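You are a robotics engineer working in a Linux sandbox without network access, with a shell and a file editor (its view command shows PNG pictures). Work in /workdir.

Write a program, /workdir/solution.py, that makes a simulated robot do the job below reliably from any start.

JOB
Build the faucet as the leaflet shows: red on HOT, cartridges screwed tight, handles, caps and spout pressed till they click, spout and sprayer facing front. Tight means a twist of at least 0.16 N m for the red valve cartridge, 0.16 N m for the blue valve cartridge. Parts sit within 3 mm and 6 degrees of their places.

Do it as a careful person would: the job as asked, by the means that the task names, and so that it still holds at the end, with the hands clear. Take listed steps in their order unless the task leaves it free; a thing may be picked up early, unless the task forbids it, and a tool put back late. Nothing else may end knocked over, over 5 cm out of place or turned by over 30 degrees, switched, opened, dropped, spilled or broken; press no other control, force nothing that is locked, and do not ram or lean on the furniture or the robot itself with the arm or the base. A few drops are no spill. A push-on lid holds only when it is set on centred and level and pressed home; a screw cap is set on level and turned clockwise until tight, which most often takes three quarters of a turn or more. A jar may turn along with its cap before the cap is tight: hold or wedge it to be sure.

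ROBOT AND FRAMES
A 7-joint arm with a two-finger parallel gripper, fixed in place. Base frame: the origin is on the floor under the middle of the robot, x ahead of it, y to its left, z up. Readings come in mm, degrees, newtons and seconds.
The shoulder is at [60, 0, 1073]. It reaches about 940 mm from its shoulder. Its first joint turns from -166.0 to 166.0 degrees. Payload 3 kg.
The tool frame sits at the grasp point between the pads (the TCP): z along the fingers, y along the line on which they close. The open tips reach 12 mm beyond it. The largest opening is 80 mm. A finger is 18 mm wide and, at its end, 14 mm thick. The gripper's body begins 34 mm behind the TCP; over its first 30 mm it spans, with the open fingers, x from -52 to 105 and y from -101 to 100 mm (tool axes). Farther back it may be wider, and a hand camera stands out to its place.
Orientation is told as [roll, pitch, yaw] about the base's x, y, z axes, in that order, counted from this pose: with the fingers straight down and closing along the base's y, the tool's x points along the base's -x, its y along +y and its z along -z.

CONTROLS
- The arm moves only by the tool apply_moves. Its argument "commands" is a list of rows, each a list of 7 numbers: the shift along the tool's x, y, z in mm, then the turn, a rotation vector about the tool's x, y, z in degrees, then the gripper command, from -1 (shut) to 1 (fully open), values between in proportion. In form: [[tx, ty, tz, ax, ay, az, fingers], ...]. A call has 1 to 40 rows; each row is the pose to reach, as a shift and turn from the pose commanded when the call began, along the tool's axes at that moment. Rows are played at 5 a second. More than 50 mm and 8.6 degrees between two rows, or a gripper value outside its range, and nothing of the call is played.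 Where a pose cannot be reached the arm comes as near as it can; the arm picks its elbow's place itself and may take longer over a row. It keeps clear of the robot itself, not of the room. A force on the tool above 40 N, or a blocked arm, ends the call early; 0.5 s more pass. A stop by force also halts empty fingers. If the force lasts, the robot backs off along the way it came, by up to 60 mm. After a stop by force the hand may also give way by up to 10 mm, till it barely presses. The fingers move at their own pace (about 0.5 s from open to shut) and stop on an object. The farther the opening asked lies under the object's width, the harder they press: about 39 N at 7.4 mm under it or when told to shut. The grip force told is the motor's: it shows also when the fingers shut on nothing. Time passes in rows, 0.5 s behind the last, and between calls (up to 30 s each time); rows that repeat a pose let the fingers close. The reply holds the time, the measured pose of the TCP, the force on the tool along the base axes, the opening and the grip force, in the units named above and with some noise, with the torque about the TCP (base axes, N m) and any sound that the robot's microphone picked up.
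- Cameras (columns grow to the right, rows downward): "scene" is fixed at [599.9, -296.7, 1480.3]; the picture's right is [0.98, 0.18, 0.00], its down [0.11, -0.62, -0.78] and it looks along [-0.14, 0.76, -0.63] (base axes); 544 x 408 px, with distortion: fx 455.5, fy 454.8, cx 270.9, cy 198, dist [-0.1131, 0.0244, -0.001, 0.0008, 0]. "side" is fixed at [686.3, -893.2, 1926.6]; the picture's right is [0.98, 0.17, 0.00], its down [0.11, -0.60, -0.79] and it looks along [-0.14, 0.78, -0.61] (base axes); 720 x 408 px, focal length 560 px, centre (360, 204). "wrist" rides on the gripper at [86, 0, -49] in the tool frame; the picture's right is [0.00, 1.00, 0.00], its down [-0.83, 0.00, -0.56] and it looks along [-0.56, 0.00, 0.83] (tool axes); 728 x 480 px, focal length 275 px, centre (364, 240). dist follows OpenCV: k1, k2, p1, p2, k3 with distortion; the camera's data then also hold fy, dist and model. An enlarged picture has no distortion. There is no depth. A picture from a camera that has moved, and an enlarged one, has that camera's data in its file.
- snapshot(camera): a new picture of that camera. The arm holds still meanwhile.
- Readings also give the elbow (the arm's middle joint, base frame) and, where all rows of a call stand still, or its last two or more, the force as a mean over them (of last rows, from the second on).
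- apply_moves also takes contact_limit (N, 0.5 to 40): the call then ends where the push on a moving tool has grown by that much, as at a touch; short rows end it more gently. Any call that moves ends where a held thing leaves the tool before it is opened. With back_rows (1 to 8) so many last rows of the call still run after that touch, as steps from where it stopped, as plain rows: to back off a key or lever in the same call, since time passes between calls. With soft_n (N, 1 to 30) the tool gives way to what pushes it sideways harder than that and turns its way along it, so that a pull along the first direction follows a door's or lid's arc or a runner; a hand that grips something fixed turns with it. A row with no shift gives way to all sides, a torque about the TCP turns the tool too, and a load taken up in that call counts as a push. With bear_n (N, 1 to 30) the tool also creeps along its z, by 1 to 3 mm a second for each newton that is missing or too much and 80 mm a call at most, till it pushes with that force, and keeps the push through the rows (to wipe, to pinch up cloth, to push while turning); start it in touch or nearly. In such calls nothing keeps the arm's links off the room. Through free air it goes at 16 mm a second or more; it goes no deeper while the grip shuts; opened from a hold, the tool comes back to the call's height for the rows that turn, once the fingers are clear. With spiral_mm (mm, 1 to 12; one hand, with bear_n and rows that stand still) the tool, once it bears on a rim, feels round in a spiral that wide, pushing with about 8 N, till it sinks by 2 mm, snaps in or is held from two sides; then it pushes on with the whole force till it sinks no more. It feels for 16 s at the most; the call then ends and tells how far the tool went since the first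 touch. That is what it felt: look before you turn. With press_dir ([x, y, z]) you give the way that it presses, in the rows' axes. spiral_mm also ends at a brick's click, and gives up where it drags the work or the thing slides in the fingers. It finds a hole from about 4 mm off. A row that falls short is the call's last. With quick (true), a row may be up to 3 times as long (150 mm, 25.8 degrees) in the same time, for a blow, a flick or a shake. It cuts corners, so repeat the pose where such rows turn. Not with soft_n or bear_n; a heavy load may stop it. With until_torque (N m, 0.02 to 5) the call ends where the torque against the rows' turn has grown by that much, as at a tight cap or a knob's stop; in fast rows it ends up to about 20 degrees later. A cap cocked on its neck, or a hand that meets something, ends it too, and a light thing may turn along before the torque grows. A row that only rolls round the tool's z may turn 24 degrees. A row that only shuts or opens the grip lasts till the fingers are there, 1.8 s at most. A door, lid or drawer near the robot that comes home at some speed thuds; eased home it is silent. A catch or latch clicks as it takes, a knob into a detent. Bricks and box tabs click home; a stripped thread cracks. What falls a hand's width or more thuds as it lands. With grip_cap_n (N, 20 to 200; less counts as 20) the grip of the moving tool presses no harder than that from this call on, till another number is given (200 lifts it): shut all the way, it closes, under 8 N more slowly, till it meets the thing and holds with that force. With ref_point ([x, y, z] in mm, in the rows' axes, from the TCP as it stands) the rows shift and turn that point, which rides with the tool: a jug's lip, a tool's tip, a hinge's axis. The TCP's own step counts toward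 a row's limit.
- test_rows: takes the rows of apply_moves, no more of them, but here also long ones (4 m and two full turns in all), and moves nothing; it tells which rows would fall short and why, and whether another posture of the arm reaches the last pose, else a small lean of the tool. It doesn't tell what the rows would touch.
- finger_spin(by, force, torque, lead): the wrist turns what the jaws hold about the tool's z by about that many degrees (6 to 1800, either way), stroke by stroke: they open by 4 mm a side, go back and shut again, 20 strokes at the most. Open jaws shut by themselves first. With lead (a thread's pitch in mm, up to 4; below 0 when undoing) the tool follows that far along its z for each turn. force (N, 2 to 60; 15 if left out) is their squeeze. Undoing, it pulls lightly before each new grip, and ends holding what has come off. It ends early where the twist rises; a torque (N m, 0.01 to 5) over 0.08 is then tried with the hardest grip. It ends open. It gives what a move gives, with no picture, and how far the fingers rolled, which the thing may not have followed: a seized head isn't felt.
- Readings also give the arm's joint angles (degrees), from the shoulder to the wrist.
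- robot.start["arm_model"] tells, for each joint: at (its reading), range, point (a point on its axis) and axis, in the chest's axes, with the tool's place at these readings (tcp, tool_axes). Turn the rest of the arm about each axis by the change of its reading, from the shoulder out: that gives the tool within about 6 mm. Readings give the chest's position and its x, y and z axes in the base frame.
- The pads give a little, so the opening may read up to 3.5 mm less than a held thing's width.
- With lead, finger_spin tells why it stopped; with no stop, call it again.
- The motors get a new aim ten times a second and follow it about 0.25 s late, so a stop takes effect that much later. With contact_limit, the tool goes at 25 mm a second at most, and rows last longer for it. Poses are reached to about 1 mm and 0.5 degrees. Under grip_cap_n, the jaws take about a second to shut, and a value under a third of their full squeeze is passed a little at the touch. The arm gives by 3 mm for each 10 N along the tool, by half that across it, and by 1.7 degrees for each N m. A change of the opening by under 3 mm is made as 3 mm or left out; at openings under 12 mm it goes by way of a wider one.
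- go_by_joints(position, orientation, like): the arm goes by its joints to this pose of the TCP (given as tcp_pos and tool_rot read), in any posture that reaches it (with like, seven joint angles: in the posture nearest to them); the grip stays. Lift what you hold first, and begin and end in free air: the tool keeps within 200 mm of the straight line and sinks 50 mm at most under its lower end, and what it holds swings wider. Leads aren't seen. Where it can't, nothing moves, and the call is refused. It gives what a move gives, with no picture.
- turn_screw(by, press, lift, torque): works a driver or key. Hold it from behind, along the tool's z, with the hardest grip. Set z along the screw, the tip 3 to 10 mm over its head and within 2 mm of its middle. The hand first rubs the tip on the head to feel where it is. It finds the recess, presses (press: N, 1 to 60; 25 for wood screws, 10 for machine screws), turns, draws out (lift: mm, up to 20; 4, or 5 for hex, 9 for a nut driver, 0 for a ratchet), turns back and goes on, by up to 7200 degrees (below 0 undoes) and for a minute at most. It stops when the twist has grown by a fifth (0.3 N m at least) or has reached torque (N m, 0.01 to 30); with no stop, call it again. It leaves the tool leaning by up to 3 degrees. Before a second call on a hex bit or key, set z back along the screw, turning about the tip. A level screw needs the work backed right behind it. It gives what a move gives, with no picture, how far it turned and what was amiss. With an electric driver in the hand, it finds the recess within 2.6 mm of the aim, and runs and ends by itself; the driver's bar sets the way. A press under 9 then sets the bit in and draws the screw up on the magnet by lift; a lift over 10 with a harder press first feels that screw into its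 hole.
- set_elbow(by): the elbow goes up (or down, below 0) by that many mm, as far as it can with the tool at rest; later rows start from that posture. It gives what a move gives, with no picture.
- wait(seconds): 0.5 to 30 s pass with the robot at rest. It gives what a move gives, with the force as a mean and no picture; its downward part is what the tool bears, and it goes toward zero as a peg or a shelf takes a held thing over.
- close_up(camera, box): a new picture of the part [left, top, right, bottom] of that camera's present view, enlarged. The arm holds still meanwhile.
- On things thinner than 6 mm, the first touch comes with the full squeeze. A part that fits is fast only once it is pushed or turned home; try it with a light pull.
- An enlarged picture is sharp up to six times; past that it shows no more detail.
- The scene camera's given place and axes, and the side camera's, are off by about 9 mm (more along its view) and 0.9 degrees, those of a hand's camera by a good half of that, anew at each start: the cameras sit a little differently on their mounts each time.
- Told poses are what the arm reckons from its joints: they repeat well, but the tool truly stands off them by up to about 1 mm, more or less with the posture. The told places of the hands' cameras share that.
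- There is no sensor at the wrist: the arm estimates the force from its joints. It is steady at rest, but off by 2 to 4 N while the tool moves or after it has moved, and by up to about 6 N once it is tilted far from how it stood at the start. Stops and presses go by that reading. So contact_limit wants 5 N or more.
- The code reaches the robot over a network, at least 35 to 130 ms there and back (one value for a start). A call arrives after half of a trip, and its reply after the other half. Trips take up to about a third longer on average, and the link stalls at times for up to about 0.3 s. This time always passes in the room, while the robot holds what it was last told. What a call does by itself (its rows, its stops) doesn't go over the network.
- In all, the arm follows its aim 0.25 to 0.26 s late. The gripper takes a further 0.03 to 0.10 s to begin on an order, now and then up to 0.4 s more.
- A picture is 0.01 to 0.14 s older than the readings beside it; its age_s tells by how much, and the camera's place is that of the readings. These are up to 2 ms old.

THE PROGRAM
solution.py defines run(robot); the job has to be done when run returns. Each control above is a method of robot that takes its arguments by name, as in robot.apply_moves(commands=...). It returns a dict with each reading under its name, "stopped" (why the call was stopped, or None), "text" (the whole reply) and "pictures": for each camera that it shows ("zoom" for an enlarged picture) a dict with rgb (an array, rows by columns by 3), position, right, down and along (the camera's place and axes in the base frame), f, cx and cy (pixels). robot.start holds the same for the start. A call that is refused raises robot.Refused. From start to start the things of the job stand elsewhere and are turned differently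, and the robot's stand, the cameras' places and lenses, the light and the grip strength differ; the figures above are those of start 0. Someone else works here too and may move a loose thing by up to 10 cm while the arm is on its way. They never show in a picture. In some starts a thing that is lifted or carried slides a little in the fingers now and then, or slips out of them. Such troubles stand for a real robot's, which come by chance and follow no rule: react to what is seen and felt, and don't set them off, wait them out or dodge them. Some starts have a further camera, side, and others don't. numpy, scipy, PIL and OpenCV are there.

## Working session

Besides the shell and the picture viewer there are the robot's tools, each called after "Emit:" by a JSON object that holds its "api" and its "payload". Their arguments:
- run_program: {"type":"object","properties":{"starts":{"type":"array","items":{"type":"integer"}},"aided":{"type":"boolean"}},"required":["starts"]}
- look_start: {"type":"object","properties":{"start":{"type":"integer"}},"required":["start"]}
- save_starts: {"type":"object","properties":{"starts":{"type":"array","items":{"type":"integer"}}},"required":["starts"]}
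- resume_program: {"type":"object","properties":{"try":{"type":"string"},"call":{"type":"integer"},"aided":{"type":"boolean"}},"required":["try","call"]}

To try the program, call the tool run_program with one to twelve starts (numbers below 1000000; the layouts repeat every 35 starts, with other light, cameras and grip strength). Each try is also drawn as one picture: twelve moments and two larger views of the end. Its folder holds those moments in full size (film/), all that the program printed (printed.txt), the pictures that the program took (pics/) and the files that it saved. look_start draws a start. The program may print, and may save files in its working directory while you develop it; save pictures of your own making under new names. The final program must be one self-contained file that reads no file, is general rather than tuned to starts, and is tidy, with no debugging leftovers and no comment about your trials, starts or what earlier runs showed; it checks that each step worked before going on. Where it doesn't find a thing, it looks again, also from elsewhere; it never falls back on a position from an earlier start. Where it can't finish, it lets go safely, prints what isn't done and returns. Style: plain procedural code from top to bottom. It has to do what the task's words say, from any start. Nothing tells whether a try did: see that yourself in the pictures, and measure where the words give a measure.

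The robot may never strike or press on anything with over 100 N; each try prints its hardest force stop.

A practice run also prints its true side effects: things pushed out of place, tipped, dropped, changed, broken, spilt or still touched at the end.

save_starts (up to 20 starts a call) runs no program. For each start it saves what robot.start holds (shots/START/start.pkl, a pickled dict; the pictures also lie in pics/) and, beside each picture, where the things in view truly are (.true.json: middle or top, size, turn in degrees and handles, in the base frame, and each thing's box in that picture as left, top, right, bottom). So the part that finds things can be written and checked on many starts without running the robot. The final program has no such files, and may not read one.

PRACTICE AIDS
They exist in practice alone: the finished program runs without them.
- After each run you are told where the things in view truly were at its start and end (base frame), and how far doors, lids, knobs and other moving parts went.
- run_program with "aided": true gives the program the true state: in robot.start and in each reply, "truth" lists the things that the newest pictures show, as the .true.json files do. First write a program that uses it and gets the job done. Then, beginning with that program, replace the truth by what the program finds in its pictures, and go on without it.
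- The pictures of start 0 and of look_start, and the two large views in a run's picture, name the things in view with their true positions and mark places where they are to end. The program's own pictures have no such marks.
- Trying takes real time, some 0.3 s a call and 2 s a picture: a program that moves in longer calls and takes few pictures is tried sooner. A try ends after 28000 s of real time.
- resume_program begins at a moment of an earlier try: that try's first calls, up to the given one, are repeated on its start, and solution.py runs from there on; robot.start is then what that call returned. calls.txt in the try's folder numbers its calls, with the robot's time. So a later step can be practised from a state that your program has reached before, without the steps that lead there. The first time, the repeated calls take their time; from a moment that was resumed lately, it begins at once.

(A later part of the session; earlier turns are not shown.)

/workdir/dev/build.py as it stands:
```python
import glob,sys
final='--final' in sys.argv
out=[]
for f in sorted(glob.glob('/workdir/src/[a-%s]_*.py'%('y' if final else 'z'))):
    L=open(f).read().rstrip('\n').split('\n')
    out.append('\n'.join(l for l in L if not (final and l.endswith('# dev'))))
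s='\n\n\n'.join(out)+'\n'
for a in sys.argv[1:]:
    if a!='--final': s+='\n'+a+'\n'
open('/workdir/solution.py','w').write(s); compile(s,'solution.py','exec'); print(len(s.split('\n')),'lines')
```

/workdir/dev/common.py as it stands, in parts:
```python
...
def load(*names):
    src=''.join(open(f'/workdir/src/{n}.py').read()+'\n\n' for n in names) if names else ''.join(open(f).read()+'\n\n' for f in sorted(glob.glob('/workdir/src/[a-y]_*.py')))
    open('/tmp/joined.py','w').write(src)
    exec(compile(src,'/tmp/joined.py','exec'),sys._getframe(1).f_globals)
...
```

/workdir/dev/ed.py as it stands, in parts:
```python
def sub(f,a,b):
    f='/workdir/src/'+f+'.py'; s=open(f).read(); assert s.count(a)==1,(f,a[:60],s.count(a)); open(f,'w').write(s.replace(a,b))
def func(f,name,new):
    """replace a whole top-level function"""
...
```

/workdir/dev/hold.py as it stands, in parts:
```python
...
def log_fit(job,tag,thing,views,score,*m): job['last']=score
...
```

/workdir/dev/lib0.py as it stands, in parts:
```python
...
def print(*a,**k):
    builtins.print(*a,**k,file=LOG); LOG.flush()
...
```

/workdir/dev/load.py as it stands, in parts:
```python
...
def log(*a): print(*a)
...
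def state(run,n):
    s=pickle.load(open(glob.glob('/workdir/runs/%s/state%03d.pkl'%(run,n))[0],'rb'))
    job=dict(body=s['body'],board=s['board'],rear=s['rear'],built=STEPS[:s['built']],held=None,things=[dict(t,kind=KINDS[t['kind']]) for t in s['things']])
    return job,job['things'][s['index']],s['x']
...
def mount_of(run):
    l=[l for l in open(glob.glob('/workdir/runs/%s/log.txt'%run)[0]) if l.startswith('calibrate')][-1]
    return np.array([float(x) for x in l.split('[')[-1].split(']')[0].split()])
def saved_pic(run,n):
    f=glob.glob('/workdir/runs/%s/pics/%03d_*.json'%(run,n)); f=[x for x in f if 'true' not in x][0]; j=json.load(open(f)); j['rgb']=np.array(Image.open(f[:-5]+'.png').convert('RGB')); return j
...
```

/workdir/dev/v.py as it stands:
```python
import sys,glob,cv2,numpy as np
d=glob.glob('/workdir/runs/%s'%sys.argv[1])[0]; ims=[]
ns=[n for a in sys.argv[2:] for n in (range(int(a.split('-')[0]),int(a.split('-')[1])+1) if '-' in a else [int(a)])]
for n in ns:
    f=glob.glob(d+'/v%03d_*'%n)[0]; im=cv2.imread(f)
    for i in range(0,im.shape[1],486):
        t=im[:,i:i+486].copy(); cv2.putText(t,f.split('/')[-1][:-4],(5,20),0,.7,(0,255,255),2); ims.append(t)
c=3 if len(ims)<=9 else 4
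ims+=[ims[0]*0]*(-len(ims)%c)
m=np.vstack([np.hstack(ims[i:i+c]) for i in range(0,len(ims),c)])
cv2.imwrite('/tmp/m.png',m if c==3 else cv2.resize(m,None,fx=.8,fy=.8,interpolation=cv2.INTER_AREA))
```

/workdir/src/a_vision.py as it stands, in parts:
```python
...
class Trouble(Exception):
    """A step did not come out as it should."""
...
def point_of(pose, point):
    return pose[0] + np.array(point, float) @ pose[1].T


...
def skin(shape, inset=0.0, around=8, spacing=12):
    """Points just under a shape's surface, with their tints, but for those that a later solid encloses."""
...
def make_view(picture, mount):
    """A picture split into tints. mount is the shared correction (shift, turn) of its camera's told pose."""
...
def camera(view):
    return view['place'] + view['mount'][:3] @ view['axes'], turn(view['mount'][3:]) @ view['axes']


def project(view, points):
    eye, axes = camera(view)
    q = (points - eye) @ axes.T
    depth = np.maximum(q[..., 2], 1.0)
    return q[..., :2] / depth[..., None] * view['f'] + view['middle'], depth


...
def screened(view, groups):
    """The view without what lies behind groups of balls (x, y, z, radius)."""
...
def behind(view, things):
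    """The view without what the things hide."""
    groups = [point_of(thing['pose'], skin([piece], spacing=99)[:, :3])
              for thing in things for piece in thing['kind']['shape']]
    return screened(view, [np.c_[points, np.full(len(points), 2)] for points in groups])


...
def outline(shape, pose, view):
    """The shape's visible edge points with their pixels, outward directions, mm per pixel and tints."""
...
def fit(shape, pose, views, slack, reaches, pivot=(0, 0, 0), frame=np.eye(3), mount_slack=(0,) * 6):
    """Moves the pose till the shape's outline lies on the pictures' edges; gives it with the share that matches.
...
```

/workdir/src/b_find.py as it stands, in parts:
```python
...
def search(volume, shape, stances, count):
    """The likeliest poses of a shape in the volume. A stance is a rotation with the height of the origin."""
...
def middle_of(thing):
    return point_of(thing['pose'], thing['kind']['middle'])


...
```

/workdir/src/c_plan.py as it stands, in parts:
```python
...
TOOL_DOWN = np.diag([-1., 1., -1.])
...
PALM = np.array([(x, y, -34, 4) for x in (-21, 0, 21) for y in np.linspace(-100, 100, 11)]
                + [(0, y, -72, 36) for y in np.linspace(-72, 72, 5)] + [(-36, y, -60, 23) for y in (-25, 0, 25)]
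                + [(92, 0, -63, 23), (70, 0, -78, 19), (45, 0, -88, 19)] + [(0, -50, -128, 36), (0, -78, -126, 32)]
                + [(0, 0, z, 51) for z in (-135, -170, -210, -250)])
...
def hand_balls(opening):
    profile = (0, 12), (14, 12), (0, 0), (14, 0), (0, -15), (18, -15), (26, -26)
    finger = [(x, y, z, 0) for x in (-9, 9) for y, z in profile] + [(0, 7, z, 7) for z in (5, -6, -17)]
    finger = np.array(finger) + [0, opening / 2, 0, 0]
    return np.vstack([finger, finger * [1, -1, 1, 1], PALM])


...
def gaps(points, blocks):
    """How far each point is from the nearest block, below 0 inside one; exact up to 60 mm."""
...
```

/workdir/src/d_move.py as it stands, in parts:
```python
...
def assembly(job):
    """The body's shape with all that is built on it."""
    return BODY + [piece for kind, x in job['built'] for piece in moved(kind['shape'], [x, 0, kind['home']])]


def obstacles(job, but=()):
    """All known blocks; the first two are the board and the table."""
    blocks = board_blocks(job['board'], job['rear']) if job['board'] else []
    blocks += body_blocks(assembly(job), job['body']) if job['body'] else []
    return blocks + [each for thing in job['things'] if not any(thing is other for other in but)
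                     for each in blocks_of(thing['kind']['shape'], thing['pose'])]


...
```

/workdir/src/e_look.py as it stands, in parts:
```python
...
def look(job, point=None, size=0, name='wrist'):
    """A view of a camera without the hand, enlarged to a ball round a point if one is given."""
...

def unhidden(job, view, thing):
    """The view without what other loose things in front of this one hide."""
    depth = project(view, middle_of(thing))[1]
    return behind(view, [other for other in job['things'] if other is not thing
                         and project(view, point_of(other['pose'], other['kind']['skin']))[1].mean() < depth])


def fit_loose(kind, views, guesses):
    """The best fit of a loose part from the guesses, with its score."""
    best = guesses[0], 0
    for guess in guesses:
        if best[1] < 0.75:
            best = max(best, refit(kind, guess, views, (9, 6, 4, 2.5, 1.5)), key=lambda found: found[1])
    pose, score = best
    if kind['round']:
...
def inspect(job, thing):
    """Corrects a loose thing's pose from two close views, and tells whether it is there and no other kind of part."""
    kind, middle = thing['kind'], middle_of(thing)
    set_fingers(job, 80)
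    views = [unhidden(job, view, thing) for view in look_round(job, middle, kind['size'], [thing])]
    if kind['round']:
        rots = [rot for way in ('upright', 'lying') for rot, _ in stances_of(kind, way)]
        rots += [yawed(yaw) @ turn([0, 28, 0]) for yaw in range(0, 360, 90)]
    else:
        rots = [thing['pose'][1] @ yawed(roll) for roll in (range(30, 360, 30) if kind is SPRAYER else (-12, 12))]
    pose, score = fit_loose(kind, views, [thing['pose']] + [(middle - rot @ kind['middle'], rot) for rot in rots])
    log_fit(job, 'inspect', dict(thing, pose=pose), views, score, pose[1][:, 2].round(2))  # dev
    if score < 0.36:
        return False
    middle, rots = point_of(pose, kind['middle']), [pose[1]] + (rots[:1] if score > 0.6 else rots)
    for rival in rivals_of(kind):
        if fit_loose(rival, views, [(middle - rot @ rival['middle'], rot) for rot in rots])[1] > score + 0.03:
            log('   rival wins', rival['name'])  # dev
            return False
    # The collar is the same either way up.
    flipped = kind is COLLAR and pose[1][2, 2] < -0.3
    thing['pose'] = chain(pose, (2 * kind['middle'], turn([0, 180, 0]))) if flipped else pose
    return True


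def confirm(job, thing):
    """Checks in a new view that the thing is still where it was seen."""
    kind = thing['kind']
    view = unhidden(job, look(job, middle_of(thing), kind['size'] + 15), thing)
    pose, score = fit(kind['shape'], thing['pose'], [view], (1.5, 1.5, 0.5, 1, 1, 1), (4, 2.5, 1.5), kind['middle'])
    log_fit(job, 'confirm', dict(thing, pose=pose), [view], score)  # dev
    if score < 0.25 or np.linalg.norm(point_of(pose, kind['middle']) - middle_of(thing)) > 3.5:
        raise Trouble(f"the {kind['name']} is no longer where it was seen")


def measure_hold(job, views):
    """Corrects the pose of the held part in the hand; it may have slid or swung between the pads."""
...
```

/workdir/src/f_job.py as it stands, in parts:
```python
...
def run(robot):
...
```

```bash
cd /workdir; cat src/d_move.py; sed -n 1,120p src/c_plan.py
```

```text
# ---------------------------------------------------------------- moving the hand
# A job is a dict with the robot, its last readings and all that is known of the kit.

def note(job, reply):
    """Keeps a reply's readings and counts the clicks that it heard."""
    rot = Rotation.from_euler('xyz', reply['tool_rot'], degrees=True).as_matrix() @ TOOL_DOWN
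    job.update(reading=reply, tool=(np.array(reply['tcp_pos'], float), rot))
    sounds = [text for text in reply['text'].splitlines() if text.startswith('heard')]
    job['snaps'] += sum('snap' in sound or 'click' in sound for sound in sounds)


def call(job, control, **arguments):
    """Runs a control and tells why it stopped early, if it did."""
    reply = getattr(job['robot'], control)(**arguments)
    note(job, reply)
    log_call(job, control, arguments)  # dev
    if job['held'] and reply['grip_width'] < 3:
        name, job['held'] = job['held']['kind']['name'], None
        raise Trouble(f'the {name} slipped out of the fingers')
    return reply['stopped']


def play(job, poses, **options):
    """Moves the tool through poses, one a row, and tells why it stopped early, if it did."""
    while poses:
        rows = []
        for pose in poses[:40]:
            shift, rot = chain(inverse(job['tool']), pose)
            if np.linalg.norm(turn_of(rot)) > 150:
                break
            rows.append([*shift, *turn_of(rot), job['opening'] / 40 - 1])
        stopped = call(job, 'apply_moves', commands=np.array(rows).tolist(), **options)
        if stopped or 'bear_n' in options:
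            return stopped
        if 'out of reach' in job['reading']['text'] and max(apart(job['tool'], poses[len(rows) - 1])) > 3:
            raise Trouble('the arm fell short')
        poses = poses[len(rows):]
        poses = line(job['tool'], poses[0], 32) + poses[1:] if poses else []
    return None


def line(start, goal, step):
    """Poses along the straight line to goal, at most a step apart."""
    distance, angle = apart(start, goal)
    shift, twist = goal[0] - start[0], turn_of(start[1].T @ goal[1])
    shares = np.linspace(0, 1, 2 + int(max(distance / step, angle / 7.5)))[1:]
    return [(start[0] + share * shift, start[1] @ turn(share * twist)) for share in shares]


def follow(job, poses, **options):
    stopped = play(job, poses, **options)
    if stopped:
        raise Trouble(f'the hand was stopped: {stopped}')


def go(job, pose, step=15, **options):
    follow(job, line(job['tool'], pose, step), **options)


def close_in(job, goal, point, **options):
    """Comes down to goal, steering so that a point in the tool's frame comes in on its line.

    A joint shows its play whenever it turns round, so the hand keeps sinking while it is steered.
    """
    go(job, shifted(goal, 18 * UP), 8, **options)
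    for left in np.arange(12, -1, -1.5):
        miss = point_of(goal, point) - point_of(job['tool'], point)
        if left < 12 and np.hypot(*miss[:2]) < 0.35:
            return go(job, shifted(job['tool'], miss[2] * UP), 3, **options)
        go(job, shifted(job['tool'], miss * [0.6, 0.6, 1] + left * UP), 3, **options)
    return None


def set_fingers(job, opening):
    if opening != job['opening']:
        job['opening'] = opening
        play(job, [job['tool']] * 2)


def bear(job, force, rows, **options):
    """Pushes straight down with a force for a while, then eases off."""
    play(job, [job['tool']] * rows, bear_n=force, press_dir=(-job['tool'][1][2]).tolist(), **options)
    play(job, [shifted(job['tool'], 0.3 * (force - 3) * UP)] * 2)


def assembly(job):
    """The body's shape with all that is built on it."""
    return BODY + [piece for kind, x in job['built'] for piece in moved(kind['shape'], [x, 0, kind['home']])]


def obstacles(job, but=()):
    """All known blocks; the first two are the board and the table."""
    blocks = board_blocks(job['board'], job['rear']) if job['board'] else []
    blocks += body_blocks(assembly(job), job['body']) if job['body'] else []
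    return blocks + [each for thing in job['things'] if not any(thing is other for other in but)
                     for each in blocks_of(thing['kind']['shape'], thing['pose'])]


def load_balls(job):
    """Balls round the hand and what it holds, in the tool's frame."""
    if not job['held']:
        return hand_balls(job['opening'])
    points = point_of(job['held']['pose'], skin(job['held']['kind']['shape'], 3, 6, 25)[:, :3])
    return np.vstack([hand_balls(job['reading']['grip_width']), np.c_[points, np.full(len(points), 4)]])


def raise_elbow(job):
    """Brings the elbow back over the line from the shoulder to the wrist, where the planning expects it."""
    wrist = postures(job['tool'][0][None], job['tool'][1][None])[0][0, 0]
    aside = (job['reading']['elbow'] - SHOULDER) @ unit(np.cross(UP, wrist - SHOULDER))
    log('   elbow aside', round(aside)) if abs(aside) > 60 else 0  # dev
    if abs(aside) > 60:
        call(job, 'set_elbow', by=150)


def travel(job, goal):
    """Takes the hand to a pose by a way that keeps clear of all that is known."""
    roll = job['reading']['joint angles'][6]
    follow(job, plan_route(job['tool'], roll, goal, load_balls(job), obstacles(job), bool(job['held'])))
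    raise_elbow(job)


def high_station(job):
    bearing = bearing_of(job['tool'][0])
    return at_bearing(bearing, 500, 1120), pointing(bearing)


def unwind(job):
    """Takes the arm back to its usual posture if its first and third joints have wound up against each other."""
    if abs(job['reading']['joint angles'][2]) > 75:
        travel(job, high_station(job))
        bearing = bearing_of(job['tool'][0])
        with suppress(job['robot'].Refused):
            call(job, 'go_by_joints', position=job['tool'][0].tolist(), orientation=[0, 0, bearing],
                 like=[bearing, 0, 0, 120, 0, 60, 0])
# ---------------------------------------------------------------- room and reach

SHOULDER = np.array([60., 0., 1073.])
TOOL_DOWN = np.diag([-1., 1., -1.])
GAP = 6          # between an open finger and the part
APPROACH = 45    # the straight way in to a grasp
SWING_RISE = 6   # how far a tall part is lifted to be swung in its stand
REAR = 192       # from the board's middle to the nearest place where the leaflet may begin

# The kit board's stands: x, y, radius, height.
STANDS = [(-240, 80, 13, 14), (240, 80, 13, 14), (-350, 120, 20, 34), (340, 100, 15, 20)]

# Balls (x, y, z, radius) round the palm, the camera and the wrist, in the tool's frame.
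PALM = np.array([(x, y, -34, 4) for x in (-21, 0, 21) for y in np.linspace(-100, 100, 11)]
                + [(0, y, -72, 36) for y in np.linspace(-72, 72, 5)] + [(-36, y, -60, 23) for y in (-25, 0, 25)]
                + [(92, 0, -63, 23), (70, 0, -78, 19), (45, 0, -88, 19)] + [(0, -50, -128, 36), (0, -78, -126, 32)]
                + [(0, 0, z, 51) for z in (-135, -170, -210, -250)])

# Balls (back from the wrist, to its left, radius) round the forearm.
FOREARM = np.array([(0, 0, 58), (0, 80, 58), (70, 85, 46), (135, 65, 49), (200, 20, 62), (270, 0, 62)])


def bearing_of(point):
    return np.degrees(np.arctan2(point[1], point[0] - SHOULDER[0]))


def radius_of(point):
    return np.hypot(point[0] - SHOULDER[0], point[1])


def at_bearing(bearing, radius, height):
    return SHOULDER * [1, 1, 0] + yawed(bearing) @ [radius, 0, height]


def pointing(yaw, tilt=0):
    """The fingers down with the camera looking towards yaw; a tilt below 0 lifts its view."""
    return yawed(yaw) @ TOOL_DOWN @ turn([0, tilt, 0])


def backed(pose, by):
    return shifted(pose, -by * pose[1][:, 2])


def hand_balls(opening):
    profile = (0, 12), (14, 12), (0, 0), (14, 0), (0, -15), (18, -15), (26, -26)
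    finger = [(x, y, z, 0) for x in (-9, 9) for y, z in profile] + [(0, 7, z, 7) for z in (5, -6, -17)]
    finger = np.array(finger) + [0, opening / 2, 0, 0]
    return np.vstack([finger, finger * [1, -1, 1, 1], PALM])


def block(pose, middle, half, radius=0):
    """An obstacle: a box whose upright edges are grown by a radius, so also a cylinder."""
    return np.r_[point_of(pose, middle), pose[1].ravel(), half, radius]


def blocks_of(shape, pose):
    blocks = []
    for piece in shape:
        for bottom, top, radius in piece['drums']:
            blocks.append(block(chain(pose, (piece['at'], piece['axes'].T)), (0, 0, (top + bottom) / 2),
                                (0, 0, (top - bottom) / 2), radius))
    return blocks


def body_blocks(shape, body):
    slab, deck = block(body, (0, 0, 11.2), (175, 55, 11.2)), block(body, (POST, 0, 29), (100, 0, 7.3), 31)
    return [slab, deck] + blocks_of(shape, body)


def board_blocks(board, rear):
    """The board with its stands, the table under it, the leaflet that leans behind rear and the wall on the left."""
    leaflet = chain(board, (np.array([0, rear, -12]), turn([-25, 0, 0])))
    return ([block(board, (0, 0, -6), (420, 165, 6)), block(board, (0, 150, -62), (900, 370, 50)),
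             block(leaflet, (15, 20, 150), (435, 20, 150)), block(board, (-650, 0, 300), (100, 900, 600))]
            + [block(board, (x, y, height / 2), (0, 0, height / 2), radius) for x, y, radius, height in STANDS])


def gaps(points, blocks):
    """How far each point is from the nearest block, below 0 inside one; exact up to 60 mm."""
    flat, nearest = points.reshape(-1, 3), np.full(points.size // 3, 125.)
    for each in blocks:
        near = np.flatnonzero(((flat - each[:3]) ** 2).sum(1) < (np.linalg.norm(each[12:15]) + each[15] + 125) ** 2)
        x, y, z = (abs((flat[near] - each[:3]) @ each[3:12].reshape(3, 3)) - each[12:15]).T
        side = np.hypot(np.maximum(x, 0), np.maximum(y, 0)) + np.minimum(np.maximum(x, y), 0) - each[15]
        gap = np.hypot(np.maximum(side, 0), np.maximum(z, 0)) + np.minimum(np.maximum(side, z), 0)
        nearest[near] = np.minimum(nearest[near], gap)
    return nearest.reshape(points.shape[:-1])


def postures(places, rots):
    """How the arm stands at tool poses: points on its forearm, its stretch, and its last three joints' angles."""
    along = rots[:, :, 2]
    flange = places - 207 * along
    forearm = unit(flange - SHOULDER) - 0.6 * UP
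    for _ in range(3):
        out = unit(forearm - along * (forearm * along).sum(1, keepdims=True))
        wrist = flange - 88 * out
        span = np.linalg.norm(wrist - SHOULDER, axis=1, keepdims=True)
        ahead = unit(wrist - SHOULDER)
        above = unit(UP - ahead * ahead[:, 2:])
        bend = np.arccos(np.clip((392.8 ** 2 + span ** 2 - 326.6 ** 2) / (2 * 392.8 * span), -1, 1))
        forearm = ahead * np.cos(bend + 0.211) - above * np.sin(bend + 0.211)
    upward = ahead * np.sin(bend + 0.211) + above * np.cos(bend + 0.211)
    links = wrist[:, None] - FOREARM[:, :1] * forearm[:, None] + FOREARM[:, 1:2] * np.cross(out, along)[:, None]
    twist = np.degrees(np.arctan2((along * np.cross(ahead, above)).sum(1), -(along * upward).sum(1)))
    pitch = np.degrees(np.arccos(np.clip((along * forearm).sum(1), -1, 1)))
    roll = np.degrees(np.arctan2((out * rots[:, :, 1]).sum(1), -(out * rots[:, :, 0]).sum(1)))
    return links, span[:, 0], twist, pitch, (roll + 225) % 360 - 225


def strain(places, rots, balls, blocks):
    """How awkward each tool pose is for the arm and the room round it; infinite where it can't be taken."""
    links, span, twist, pitch, roll = postures(places, rots)
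    cost = np.maximum(span - 690, 0) * 0.6 + np.maximum(25 - pitch, 0) + np.maximum(abs(roll + 45) - 135, 0) * 0.4
    able = (span < 714) & (span > 240) & (abs(twist) < 115) & (pitch > 10) & (pitch < 150) & (abs(roll + 45) < 156)
    cost[~able] = np.inf
    points = places[able, None] + balls[:, :3] @ rots[able].transpose(0, 2, 1)
    room = np.c_[gaps(points, blocks) - balls[:, 3], gaps(links[able], blocks) - FOREARM[:, 2]]
    tight = np.maximum(1 - room / (14 + np.r_[balls[:, 3], FOREARM[:, 2]] ** 0.5 * 4), 0) ** 2
    least = room.min(1, initial=99)
```

```bash
cd /workdir; rm -f /tmp/m.png; python3 dev/v.py 029_start54 76-79; ls runs/029_start54 | head -30; ls runs/029_start54/pics | wc -l
```

```text
calls.txt
film
film.png
log.txt
pics
printed.txt
solution.py
state001.pkl
state011.pkl
state021.pkl
state030.pkl
state039.pkl
state048.pkl
state057.pkl
state066.pkl
state075.pkl
state077.pkl
state079.pkl
state083.pkl
state086.pkl
state089.pkl
state098.pkl
state107.pkl
v001_inspect.jpg
v002_confirm.jpg
v003_confirm.jpg
v004_hold.jpg
v005_site.jpg
v006_hold.jpg
v007_site.jpg
320
```

View /tmp/m.png

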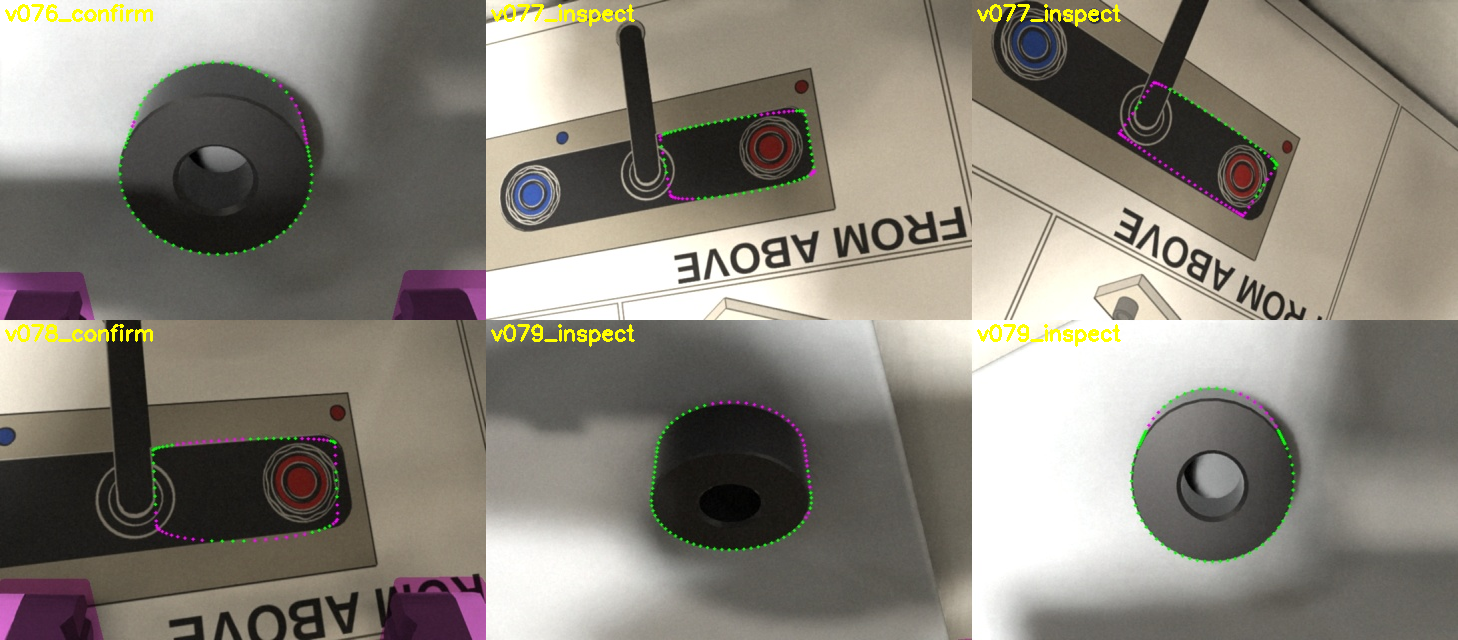

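```bash
cd /workdir; python3 - <<'E'
import sys; sys.path.insert(0,'dev')
from ed import *
func('e_look','unhidden','''def unhidden(job, view, thing):
    """The view without what other loose things and the assembly's solids in front of this one hide."""
    depth = project(view, middle_of(thing))[1]
    others = [other for other in job['things'] if other is not thing]
    others += [dict(kind=dict(shape=[piece], skin=skin([piece])[:, :3]), pose=job['body']) for piece in assembly(job)]
    return behind(view, [other for other in others
                         if project(view, point_of(other['pose'], other['kind']['skin']))[1].mean() < depth - 10])


def floats(job, thing, pose):
    """Whether a thing in this pose would rest on nothing, as a part that is only drawn on the leaflet seems to."""
    blocks = obstacles(job, [thing])
    return gaps(point_of(pose, thing['kind']['skin']), blocks[:2] + blocks[4:]).min() > 9
''')
sub('e_look',"    if score < 0.36:\n        return False","    if score < 0.36 or floats(job, thing, pose):\n        return False")
func('e_look','confirm','''def confirm(job, thing):
    """Checks in a new view that the thing is still where it was seen, unless most of it is hidden from there."""
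    kind = thing['kind']
    whole = look(job, middle_of(thing), kind['size'] + 15)
    view = unhidden(job, whole, thing)
    seen, all_round = (len(outline(kind['shape'], thing['pose'], each)[0]) for each in (view, whole))
    pose, score = fit(kind['shape'], thing['pose'], [view], (1.5, 1.5, 0.5, 1, 1, 1), (4, 2.5, 1.5), kind['middle'])
    log_fit(job, 'confirm', dict(thing, pose=pose), [view], score, seen, all_round)  # dev
    if seen >= 0.5 * all_round and (score < 0.25 or apart_middles(kind, pose, thing['pose']) > 3.5):
        raise Trouble(f"the {kind['name']} is no longer where it was seen")
''')
E
cat dev/ed.py; cat dev/hold.py | head -60; sed -n 1,5p runs/029_start52/calls.txt; grep -n "v02[3-8]\|v03[89]\|v040" runs/029_start52/log.txt | cut -c1-120
```

```text
def sub(f,a,b):
    f='/workdir/src/'+f+'.py'; s=open(f).read(); assert s.count(a)==1,(f,a[:60],s.count(a)); open(f,'w').write(s.replace(a,b))
def func(f,name,new):
    """replace a whole top-level function"""
    import re
    f='/workdir/src/'+f+'.py'; s=open(f).read()
    m=re.search(r'^def %s\(.*?(?=^\S|\Z)'%name,s,re.S|re.M); assert m,(f,name)
    m=re.search(r'^def %s\([^\n]*\n(?:(?:[ \t][^\n]*)?\n|[ \t][^\n]*\Z)*'%name,s,re.M)
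    new=new.strip('\n'); s=s[:m.start()]+(new+'\n\n\n' if new else '')+s[m.end():]
    open(f,'w').write(s.rstrip('\n')+'\n')
import sys; sys.path.insert(0,'dev')
from load import *
def log_fit(job,tag,thing,views,score,*m): job['last']=score
def log(*a): pass
import load; load.log=log; load.log_fit=log_fit
def holds(run):
    """Yields, for each round part taken, its kind and the hold views (tool, view, width, foot, tilt, score)."""
    calls=[l.split() for l in open('runs/%s/calls.txt'%run) if l[0].isdigit()]
    moves=[int(c[0]) for c in calls if c[3] not in ('close_up','snapshot')]
    shots=dict(zip([int(c[0]) for c in calls if c[3] in ('close_up','snapshot')],sorted(int(f.split('/')[-1][:3]) for f in glob.glob('runs/%s/pics/*.json'%run) if '/000_' not in f)))
    k=-1; seq=[]; out=[]; mount=mount_of(run); pre=''
    for l in open('runs/%s/log.txt'%run):
        if l.startswith('      .'): k+=1; w=float(re.search(r' w ([\d.]+)',l)[1]); tcp=np.array(re.search(r' t [\d.]+ \[([^\]]*)\]',l)[1].split(','),float); continue
        m=re.match(r'\s+(v\d+)_hold.jpg (.*) score ([\d.]+) foot \[([^\]]*)\] tilt ([\d.]+)',l)
        if 'PLAN' in l: seq=[]; out.append(seq)
        if m and KINDS[m[2]]['round']:
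            pic=saved_pic(run,shots[moves[k]+1]); v=make_view(pic,mount)
            p0=json.load(open('runs/%s/pics/000_wrist.json'%run))
            lens=np.array([p0['right'],p0['down'],p0['along']]).T; lens=TOOL_DOWN.T@lens
            tool=tcp,v['axes'].T@lens.T
            balls=hand_balls(w)+[0,0,0,.7]; f=balls[:-len(PALM)]
            groups=[f[(f[:,1]*s>0)&(abs(f[:,2]-z)<16)] for s in (1,-1) for z in (0,-25)]
            v=screened(v,[np.c_[point_of(tool,g[:,:3]),g[:,3]] for g in groups])
            seq.append(dict(tag=m[1],kind=KINDS[m[2]],tool=tool,view=v,foot=np.array(m[4].split(),float),tilt=float(m[5]),score=float(m[3])))
    return [s for s in out if len(s)>1]
def replay(seq):
    h=seq[0]; kind=h['kind']; foot=point_of(inverse(h['tool']),h['foot'])
    c=[turn([0,a,0])@TOOL_DOWN for a in np.arange(-180,180,.25)]
    c=[r for r in c if abs(angle_between(h['tool'][1]@r[:,2],UP)-h['tilt'])<.3] or c[::8]
    pose=max([(foot,r) for r in c[::2]+c[-1:]],key=lambda p:fit(kind['shape'],chain(h['tool'],p),[h['view']],(0,)*6,(1,))[1])
    job=dict(held=dict(kind=kind,pose=pose,known=pose,score=min(h['score'],.7)))
    for h in seq[1:]:
        job['tool']=h['tool']; measure_hold(job,[h['view']])
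        yield h,job['last'],apart(job['held']['pose'],pose),np.linalg.norm(in_hand(job)['pose'][0]-h['foot'])
if __name__=='__main__':
    for run in sys.argv[1:]:
        for seq in holds(run):
            for h,s,mv,d in replay(seq):
                if d>.5 or abs(s-h['score'])>.08: print(run,h['tag'],h['kind']['name'],'was %.2f now %.2f'%(h['score'],s),'moved since take',np.round(mv,1),'differs %.1f'%d)
1 1.0 s apply_moves
2 2.3 s apply_moves
3 4.5 s apply_moves
4 4.6 s snapshot
5 6.8 s apply_moves
198:   v023_inspect.jpg blue cartridge score 0.88 foot [644.7 407.9 759.9] tilt 66.7 [-0.85  0.34  0.4 ]
205:   v024_confirm.jpg blue cartridge score 0.36 foot [645.3 408.5 759.7] tilt 66.4
208:   v025_confirm.jpg blue cartridge score 0.07 foot [645.6 407.7 760.1] tilt 66.5
235:   v026_inspect.jpg blue cartridge score 0.86 foot [644.5 408.1 759.7] tilt 66.4 [-0.85  0.34  0.4 ]
240:   v027_confirm.jpg blue cartridge score 0.70 foot [645.1 408.  759.6] tilt 66.6
243:   v028_confirm.jpg blue cartridge score 0.09 foot [644.6 409.2 759.6] tilt 66.4
387:   v038_inspect.jpg blue cartridge score 0.87 foot [644.6 407.9 759.8] tilt 66.7 [-0.85  0.34  0.4 ]
391:   v039_confirm.jpg blue cartridge score 0.84 foot [644.9 408.2 759.7] tilt 67.4
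394:   v040_confirm.jpg blue cartridge score 0.79 foot [644.  408.6 759.1] tilt 66.5
```

```bash
cd /workdir; python3 - <<'E'
import sys; sys.path.insert(0,'dev')
from ed import *
sub('e_look',"""    if seen >= 0.5 * all_round and (score < 0.25 or apart_middles(kind, pose, thing['pose']) > 3.5):
""","""    gone = score < 0.25 or np.linalg.norm(point_of(pose, kind['middle']) - middle_of(thing)) > 3.5
    if gone and seen >= 0.5 * all_round:
""")
E
cat > dev/conf.py <<'E'
# replays confirm views of a run with the present code; reports visible share and floats gap at inspect
import sys; sys.path.insert(0,'dev')
from load import *
import load
def replay(run):
    calls=[l.split() for l in open('runs/%s/calls.txt'%run) if l[0].isdigit()]
    moves=[int(c[0]) for c in calls if c[3] not in ('close_up','snapshot')]
    shots=dict(zip([int(c[0]) for c in calls if c[3] in ('close_up','snapshot')],sorted(int(f.split('/')[-1][:3]) for f in glob.glob('runs/%s/pics/*.json'%run) if '/000_' not in f)))
    k=-1; mount=mount_of(run); job=None
    p0=json.load(open('runs/%s/pics/000_wrist.json'%run)); lens=TOOL_DOWN.T@np.array([p0['right'],p0['down'],p0['along']]).T
    for l in open('runs/%s/log.txt'%run):
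        if l.startswith('      .'): k+=1; w=float(re.search(r' w ([\d.]+)',l)[1]); tcp=np.array(re.search(r' t [\d.]+ \[([^\]]*)\]',l)[1].split(','),float); continue
        m=re.match(r'\s+v(\d+)_(inspect|confirm).jpg (.*) score ([\d.]+)',l)
        if not m: continue
        if m[2]=='inspect':
            job=None
            if os.path.exists('runs/%s/state%s.pkl'%(run,m[1])):
                job,thing,x=state(run,int(m[1])); b=obstacles(job,[thing])
                g=gaps(point_of(thing['pose'],thing['kind']['skin']),b[:2]+b[4:]).min()
                if g>3: print(run,m[1],m[3],'gap %.1f'%g,'score',m[4])
        elif job and thing['kind']['name']==m[3]:
            v=make_view(saved_pic(run,shots[moves[k]+1]),mount); tool=tcp,v['axes'].T@lens.T
            balls=hand_balls(w)+[0,0,0,.7]; f=balls[:-len(PALM)]
            groups=[f[(f[:,1]*s>0)&(abs(f[:,2]-z)<16)] for s in (1,-1) for z in (0,-25)]
            whole=screened(v,[np.c_[point_of(tool,g[:,:3]),g[:,3]] for g in groups]); view=unhidden(job,whole,thing); kind=thing['kind']
            a,b=(len(outline(kind['shape'],thing['pose'],e)[0]) for e in (view,whole))
            if a<.95*b:
                pose,score=fit(kind['shape'],thing['pose'],[view],(1.5,1.5,.5,1,1,1),(4,2.5,1.5),kind['middle'])
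                print(run,m[1],m[3],'seen',a,'of',b,'score was',m[4],'now %.2f'%score)
for pat in sys.argv[1:]:
    for d in sorted(glob.glob('runs/'+pat)): replay(d[5:])
E
time python3 dev/conf.py '029*' '028*' 2>&1 | tail -60
```

```text
029_start48 003 red cartridge seen 167 of 193 score was 0.72 now 0.72
029_start49 003 red cartridge seen 176 of 190 score was 0.74 now 0.74
029_start50 003 red cartridge seen 174 of 192 score was 0.68 now 0.68
029_start51 003 red cartridge seen 173 of 192 score was 0.71 now 0.71
029_start52 024 blue cartridge seen 95 of 165 score was 0.36 now 0.55
029_start52 027 blue cartridge seen 137 of 166 score was 0.70 now 0.78
029_start52 028 blue cartridge seen 0 of 109 score was 0.09 now 0.00
029_start52 030 blue cartridge seen 90 of 166 score was 0.34 now 0.48
029_start52 033 blue cartridge seen 140 of 168 score was 0.71 now 0.80
029_start52 034 blue cartridge seen 0 of 110 score was 0.10 now 0.00
029_start52 036 blue cartridge seen 91 of 165 score was 0.32 now 0.47
029_start52 043 blue cartridge seen 143 of 162 score was 0.59 now 0.65
029_start53 003 red cartridge seen 178 of 195 score was 0.71 now 0.71
029_start54 003 red cartridge seen 169 of 193 score was 0.74 now 0.74
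029_start54 077 spout collar gap 26.7 score 0.53
029_start72 003 red cartridge seen 174 of 195 score was 0.74 now 0.74
028_start35 003 red cartridge seen 180 of 193 score was 0.69 now 0.69
028_start38 003 red cartridge seen 169 of 193 score was 0.72 now 0.73
028_start38 034 valve cover seen 94 of 101 score was 0.92 now 0.92
028_start39 003 red cartridge seen 169 of 194 score was 0.71 now 0.71
028_start40 028 valve cover seen 90 of 101 score was 0.86 now 0.86
028_start42 113 spout collar gap 34.6 score 0.59
028_start66 003 red cartridge seen 176 of 194 score was 0.72 now 0.71
real	0m21.651s
user	0m20.551s
sys	0m0.866s
```

```bash
cd /workdir; grep -v '^      \.' runs/028_start42/log.txt | grep -n -B8 -A12 v113_ | cut -c1-200; rm -f /tmp/m.png; python3 - <<'E'
import subprocess,cv2,numpy as np
subprocess.run('python3 dev/v.py 028_start42 113-114; cp /tmp/m.png /tmp/a.png; python3 dev/v.py 029_start52 25 31 37; cp /tmp/m.png /tmp/b.png',shell=True)
cv2.imwrite('/tmp/m.png',np.vstack([cv2.imread('/tmp/a.png'),cv2.imread('/tmp/b.png')]))
E
```

```text
361-   PLAN spout collar cost 58 grip [ 0.   0.  19.5] w44 lean 0 final
362-   v112_confirm.jpg spout collar score 0.17 foot [428.6 349.9 750.4] tilt 0.2
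363-TROUBLE the spout collar is no longer where it was seen
364-   elbow aside -70
365-body [521.  622.3 751.4] [ -0.    0.  130.8] board [439. 541. 751.] [  0.    0.  -43.6]
366-  thing spout [233. 835. 888.] tilt 2 0.81
367-  thing sprayer [754. 378. 827.] tilt 1 0.58
368-  thing spout collar [651. 656. 797.] tilt 134 0.52
369:   v113_inspect.jpg spout collar score 0.59 foot [655.4 660.9 802.2] tilt 134.5 [-0.5 -0.5 -0.7]
370-   rival valve cover 0.52
371-   rival red handle 0.22
372-   rival blue handle 0.25
373-   PLAN spout collar cost 349 grip [ 5.3 -1.4  9.7] w44 lean 39 stage [496. 352. 773.] [ 47.  81. -47.]
374-   v114_confirm.jpg spout collar score 0.20 foot [644.7 652.3 789.7] tilt 45.4
375-TROUBLE the spout collar is no longer where it was seen
376-body [521.  622.3 751.4] [ -0.    0.  130.8] board [439. 541. 751.] [  0.    0.  -43.6]
377-  thing spout [233. 835. 888.] tilt 2 0.81
378-  thing sprayer [754. 378. 827.] tilt 1 0.58
379-  thing spout collar [511. 310. 759.] tilt 5 0.84
380-   elbow aside -65
381-   v115_inspect.jpg spout collar score 0.79 foot [508.8 308.1 750.9] tilt 1.2 [0.01 0.02 1.  ]
```

View /tmp/m.png

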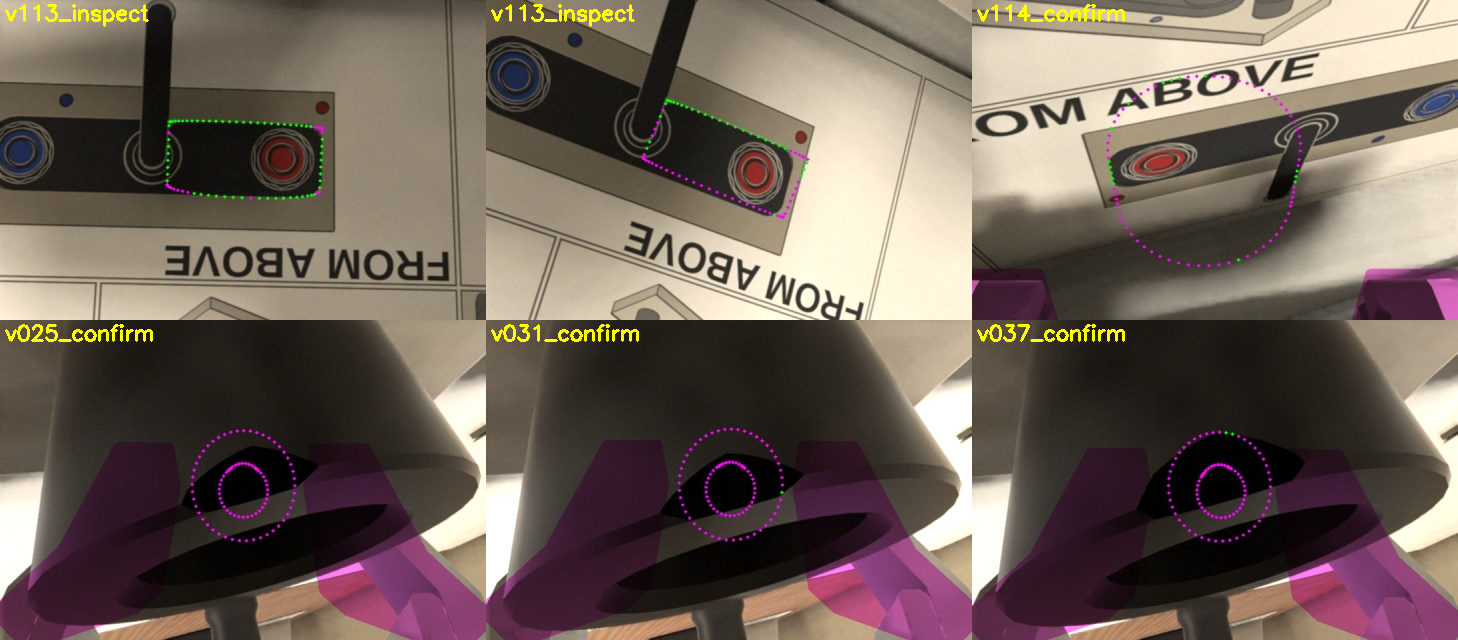

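```bash
cd /workdir; python3 - <<'E'
import sys; sys.path.insert(0,'dev')
from ed import *
func('e_look','unhidden','''def unhidden(job, view, thing):
    """The view without what other loose things in front of this one hide."""
    depth = project(view, middle_of(thing))[1]
    return behind(view, [other for other in job['things'] if other is not thing
                         and project(view, point_of(other['pose'], other['kind']['skin']))[1].mean() < depth])


def in_plain_view(job, view, thing):
    """Whether little stands between the camera and the thing's outline."""
    points = outline(thing['kind']['shape'], thing['pose'], view)[0]
    sight = points[:, None] + (camera(view)[0] - points)[:, None] * np.linspace(0.1, 1, 24)[:, None]
    return (gaps(sight, obstacles(job, [thing])[4:]).min(1) > 0).sum() > 0.7 * len(points)
''')
func('e_look','confirm','''def confirm(job, thing):
    """Checks in a new view that the thing is still where it was seen, unless it is hidden from there."""
    kind = thing['kind']
    view = unhidden(job, look(job, middle_of(thing), kind['size'] + 15), thing)
    pose, score = fit(kind['shape'], thing['pose'], [view], (1.5, 1.5, 0.5, 1, 1, 1), (4, 2.5, 1.5), kind['middle'])
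    log_fit(job, 'confirm', dict(thing, pose=pose), [view], score, in_plain_view(job, view, thing))  # dev
    gone = score < 0.25 or np.linalg.norm(point_of(pose, kind['middle']) - middle_of(thing)) > 3.5
    if gone and in_plain_view(job, view, thing):
        raise Trouble(f"the {kind['name']} is no longer where it was seen")
''')
s=open('dev/conf.py').read()
a=s.index("            a,b=(len(outline"); b=s.index("for pat in")
s=s[:a]+"""            if not in_plain_view(job,view,thing): print(run,m[1],m[3],'not plain; score was',m[4])
"""+s[b:]
open('dev/conf.py','w').write(s)
E
grep -n "def unhidden" -A32 src/e_look.py; time python3 dev/conf.py '029*' '028*' '023*' '022*' 2>&1 | tail -60
```

```text
169:def unhidden(job, view, thing):
170-    """The view without what other loose things in front of this one hide."""
171-    depth = project(view, middle_of(thing))[1]
172-    return behind(view, [other for other in job['things'] if other is not thing
173-                         and project(view, point_of(other['pose'], other['kind']['skin']))[1].mean() < depth])
174-
175-
176-def in_plain_view(job, view, thing):
177-    """Whether little stands between the camera and the thing's outline."""
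178-    points = outline(thing['kind']['shape'], thing['pose'], view)[0]
179-    sight = points[:, None] + (camera(view)[0] - points)[:, None] * np.linspace(0.1, 1, 24)[:, None]
180-    return (gaps(sight, obstacles(job, [thing])[4:]).min(1) > 0).sum() > 0.7 * len(points)
181-
182-
183-def floats(job, thing, pose):
184-    """Whether a thing in this pose would rest on nothing, as a part that is only drawn on the leaflet seems to."""
185-    blocks = obstacles(job, [thing])
186-    return gaps(point_of(pose, thing['kind']['skin']), blocks[:2] + blocks[4:]).min() > 9
187-
188-
189-def fit_loose(kind, views, guesses):
190-    """The best fit of a loose part from the guesses, with its score."""
191-    best = guesses[0], 0
192-    for guess in guesses:
193-        if best[1] < 0.75:
194-            best = max(best, refit(kind, guess, views, (9, 6, 4, 2.5, 1.5)), key=lambda found: found[1])
195-    pose, score = best
196-    if kind['round']:
197-        middle, axis = point_of(pose, kind['middle']), pose[1][:, 2]
198-        if angle_between(axis, UP) < 12:
199-            flat = fit(kind['shape'], (middle - kind['middle'], np.eye(3)), views, (3, 3, 3, 0, 0, 0), (3, 2, 1.5))
200-            pose, score = flat if flat[1] > score - 0.06 else best
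201-        # With one of its cross axes level, a round part offers grasps whose fingers are level too.
029_start51 070 blue cap not plain; score was 0.53
029_start52 025 blue cartridge not plain; score was 0.07
029_start52 028 blue cartridge not plain; score was 0.09
029_start52 030 blue cartridge not plain; score was 0.34
029_start52 031 blue cartridge not plain; score was 0.06
029_start52 034 blue cartridge not plain; score was 0.10
029_start52 036 blue cartridge not plain; score was 0.32
029_start52 037 blue cartridge not plain; score was 0.07
029_start54 077 spout collar gap 26.7 score 0.53
028_start42 113 spout collar gap 34.6 score 0.59
Traceback (most recent call last):
  File "/workdir/dev/conf.py", line 28, in <module>
    for d in sorted(glob.glob('runs/'+pat)): replay(d[5:])
                                             ~~~~~~^^^^^^^
  File "/workdir/dev/conf.py", line 22, in replay
    v=make_view(saved_pic(run,shots[moves[k]+1]),mount); tool=tcp,v['axes'].T@lens.T
                ~~~~~~~~~^^^^^^^^^^^^^^^^^^^^^^^
  File "/workdir/dev/load.py", line 20, in saved_pic
    f=glob.glob('/workdir/runs/%s/pics/%03d_*.json'%(run,n)); f=[x for x in f if 'true' not in x][0]; j=json.load(open(f)); j['rgb']=np.array(Image.open(f[:-5]+'.png').convert('RGB')); return j
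                                                                ~~~~~~~~~~~~~~~~~~~~~~~~~~~~~~~~~^^^
IndexError: list index out of range
real	0m26.598s
user	0m25.340s
sys	0m1.310s
```

```bash
cd /workdir; python3 - <<'E'
import sys; sys.path.insert(0,'dev')
from ed import *
sub('d_move','"""All known blocks; the first two are the board and the table."""','"""All known blocks; the first four are the board, the table, the leaflet and the wall."""')
E
python3 dev/build.py; python3 -m py_compile solution.py; df -h /workdir | tail -1
```

```text
1846 lines
/dev/vda        252G   10G   72G  13% /
```

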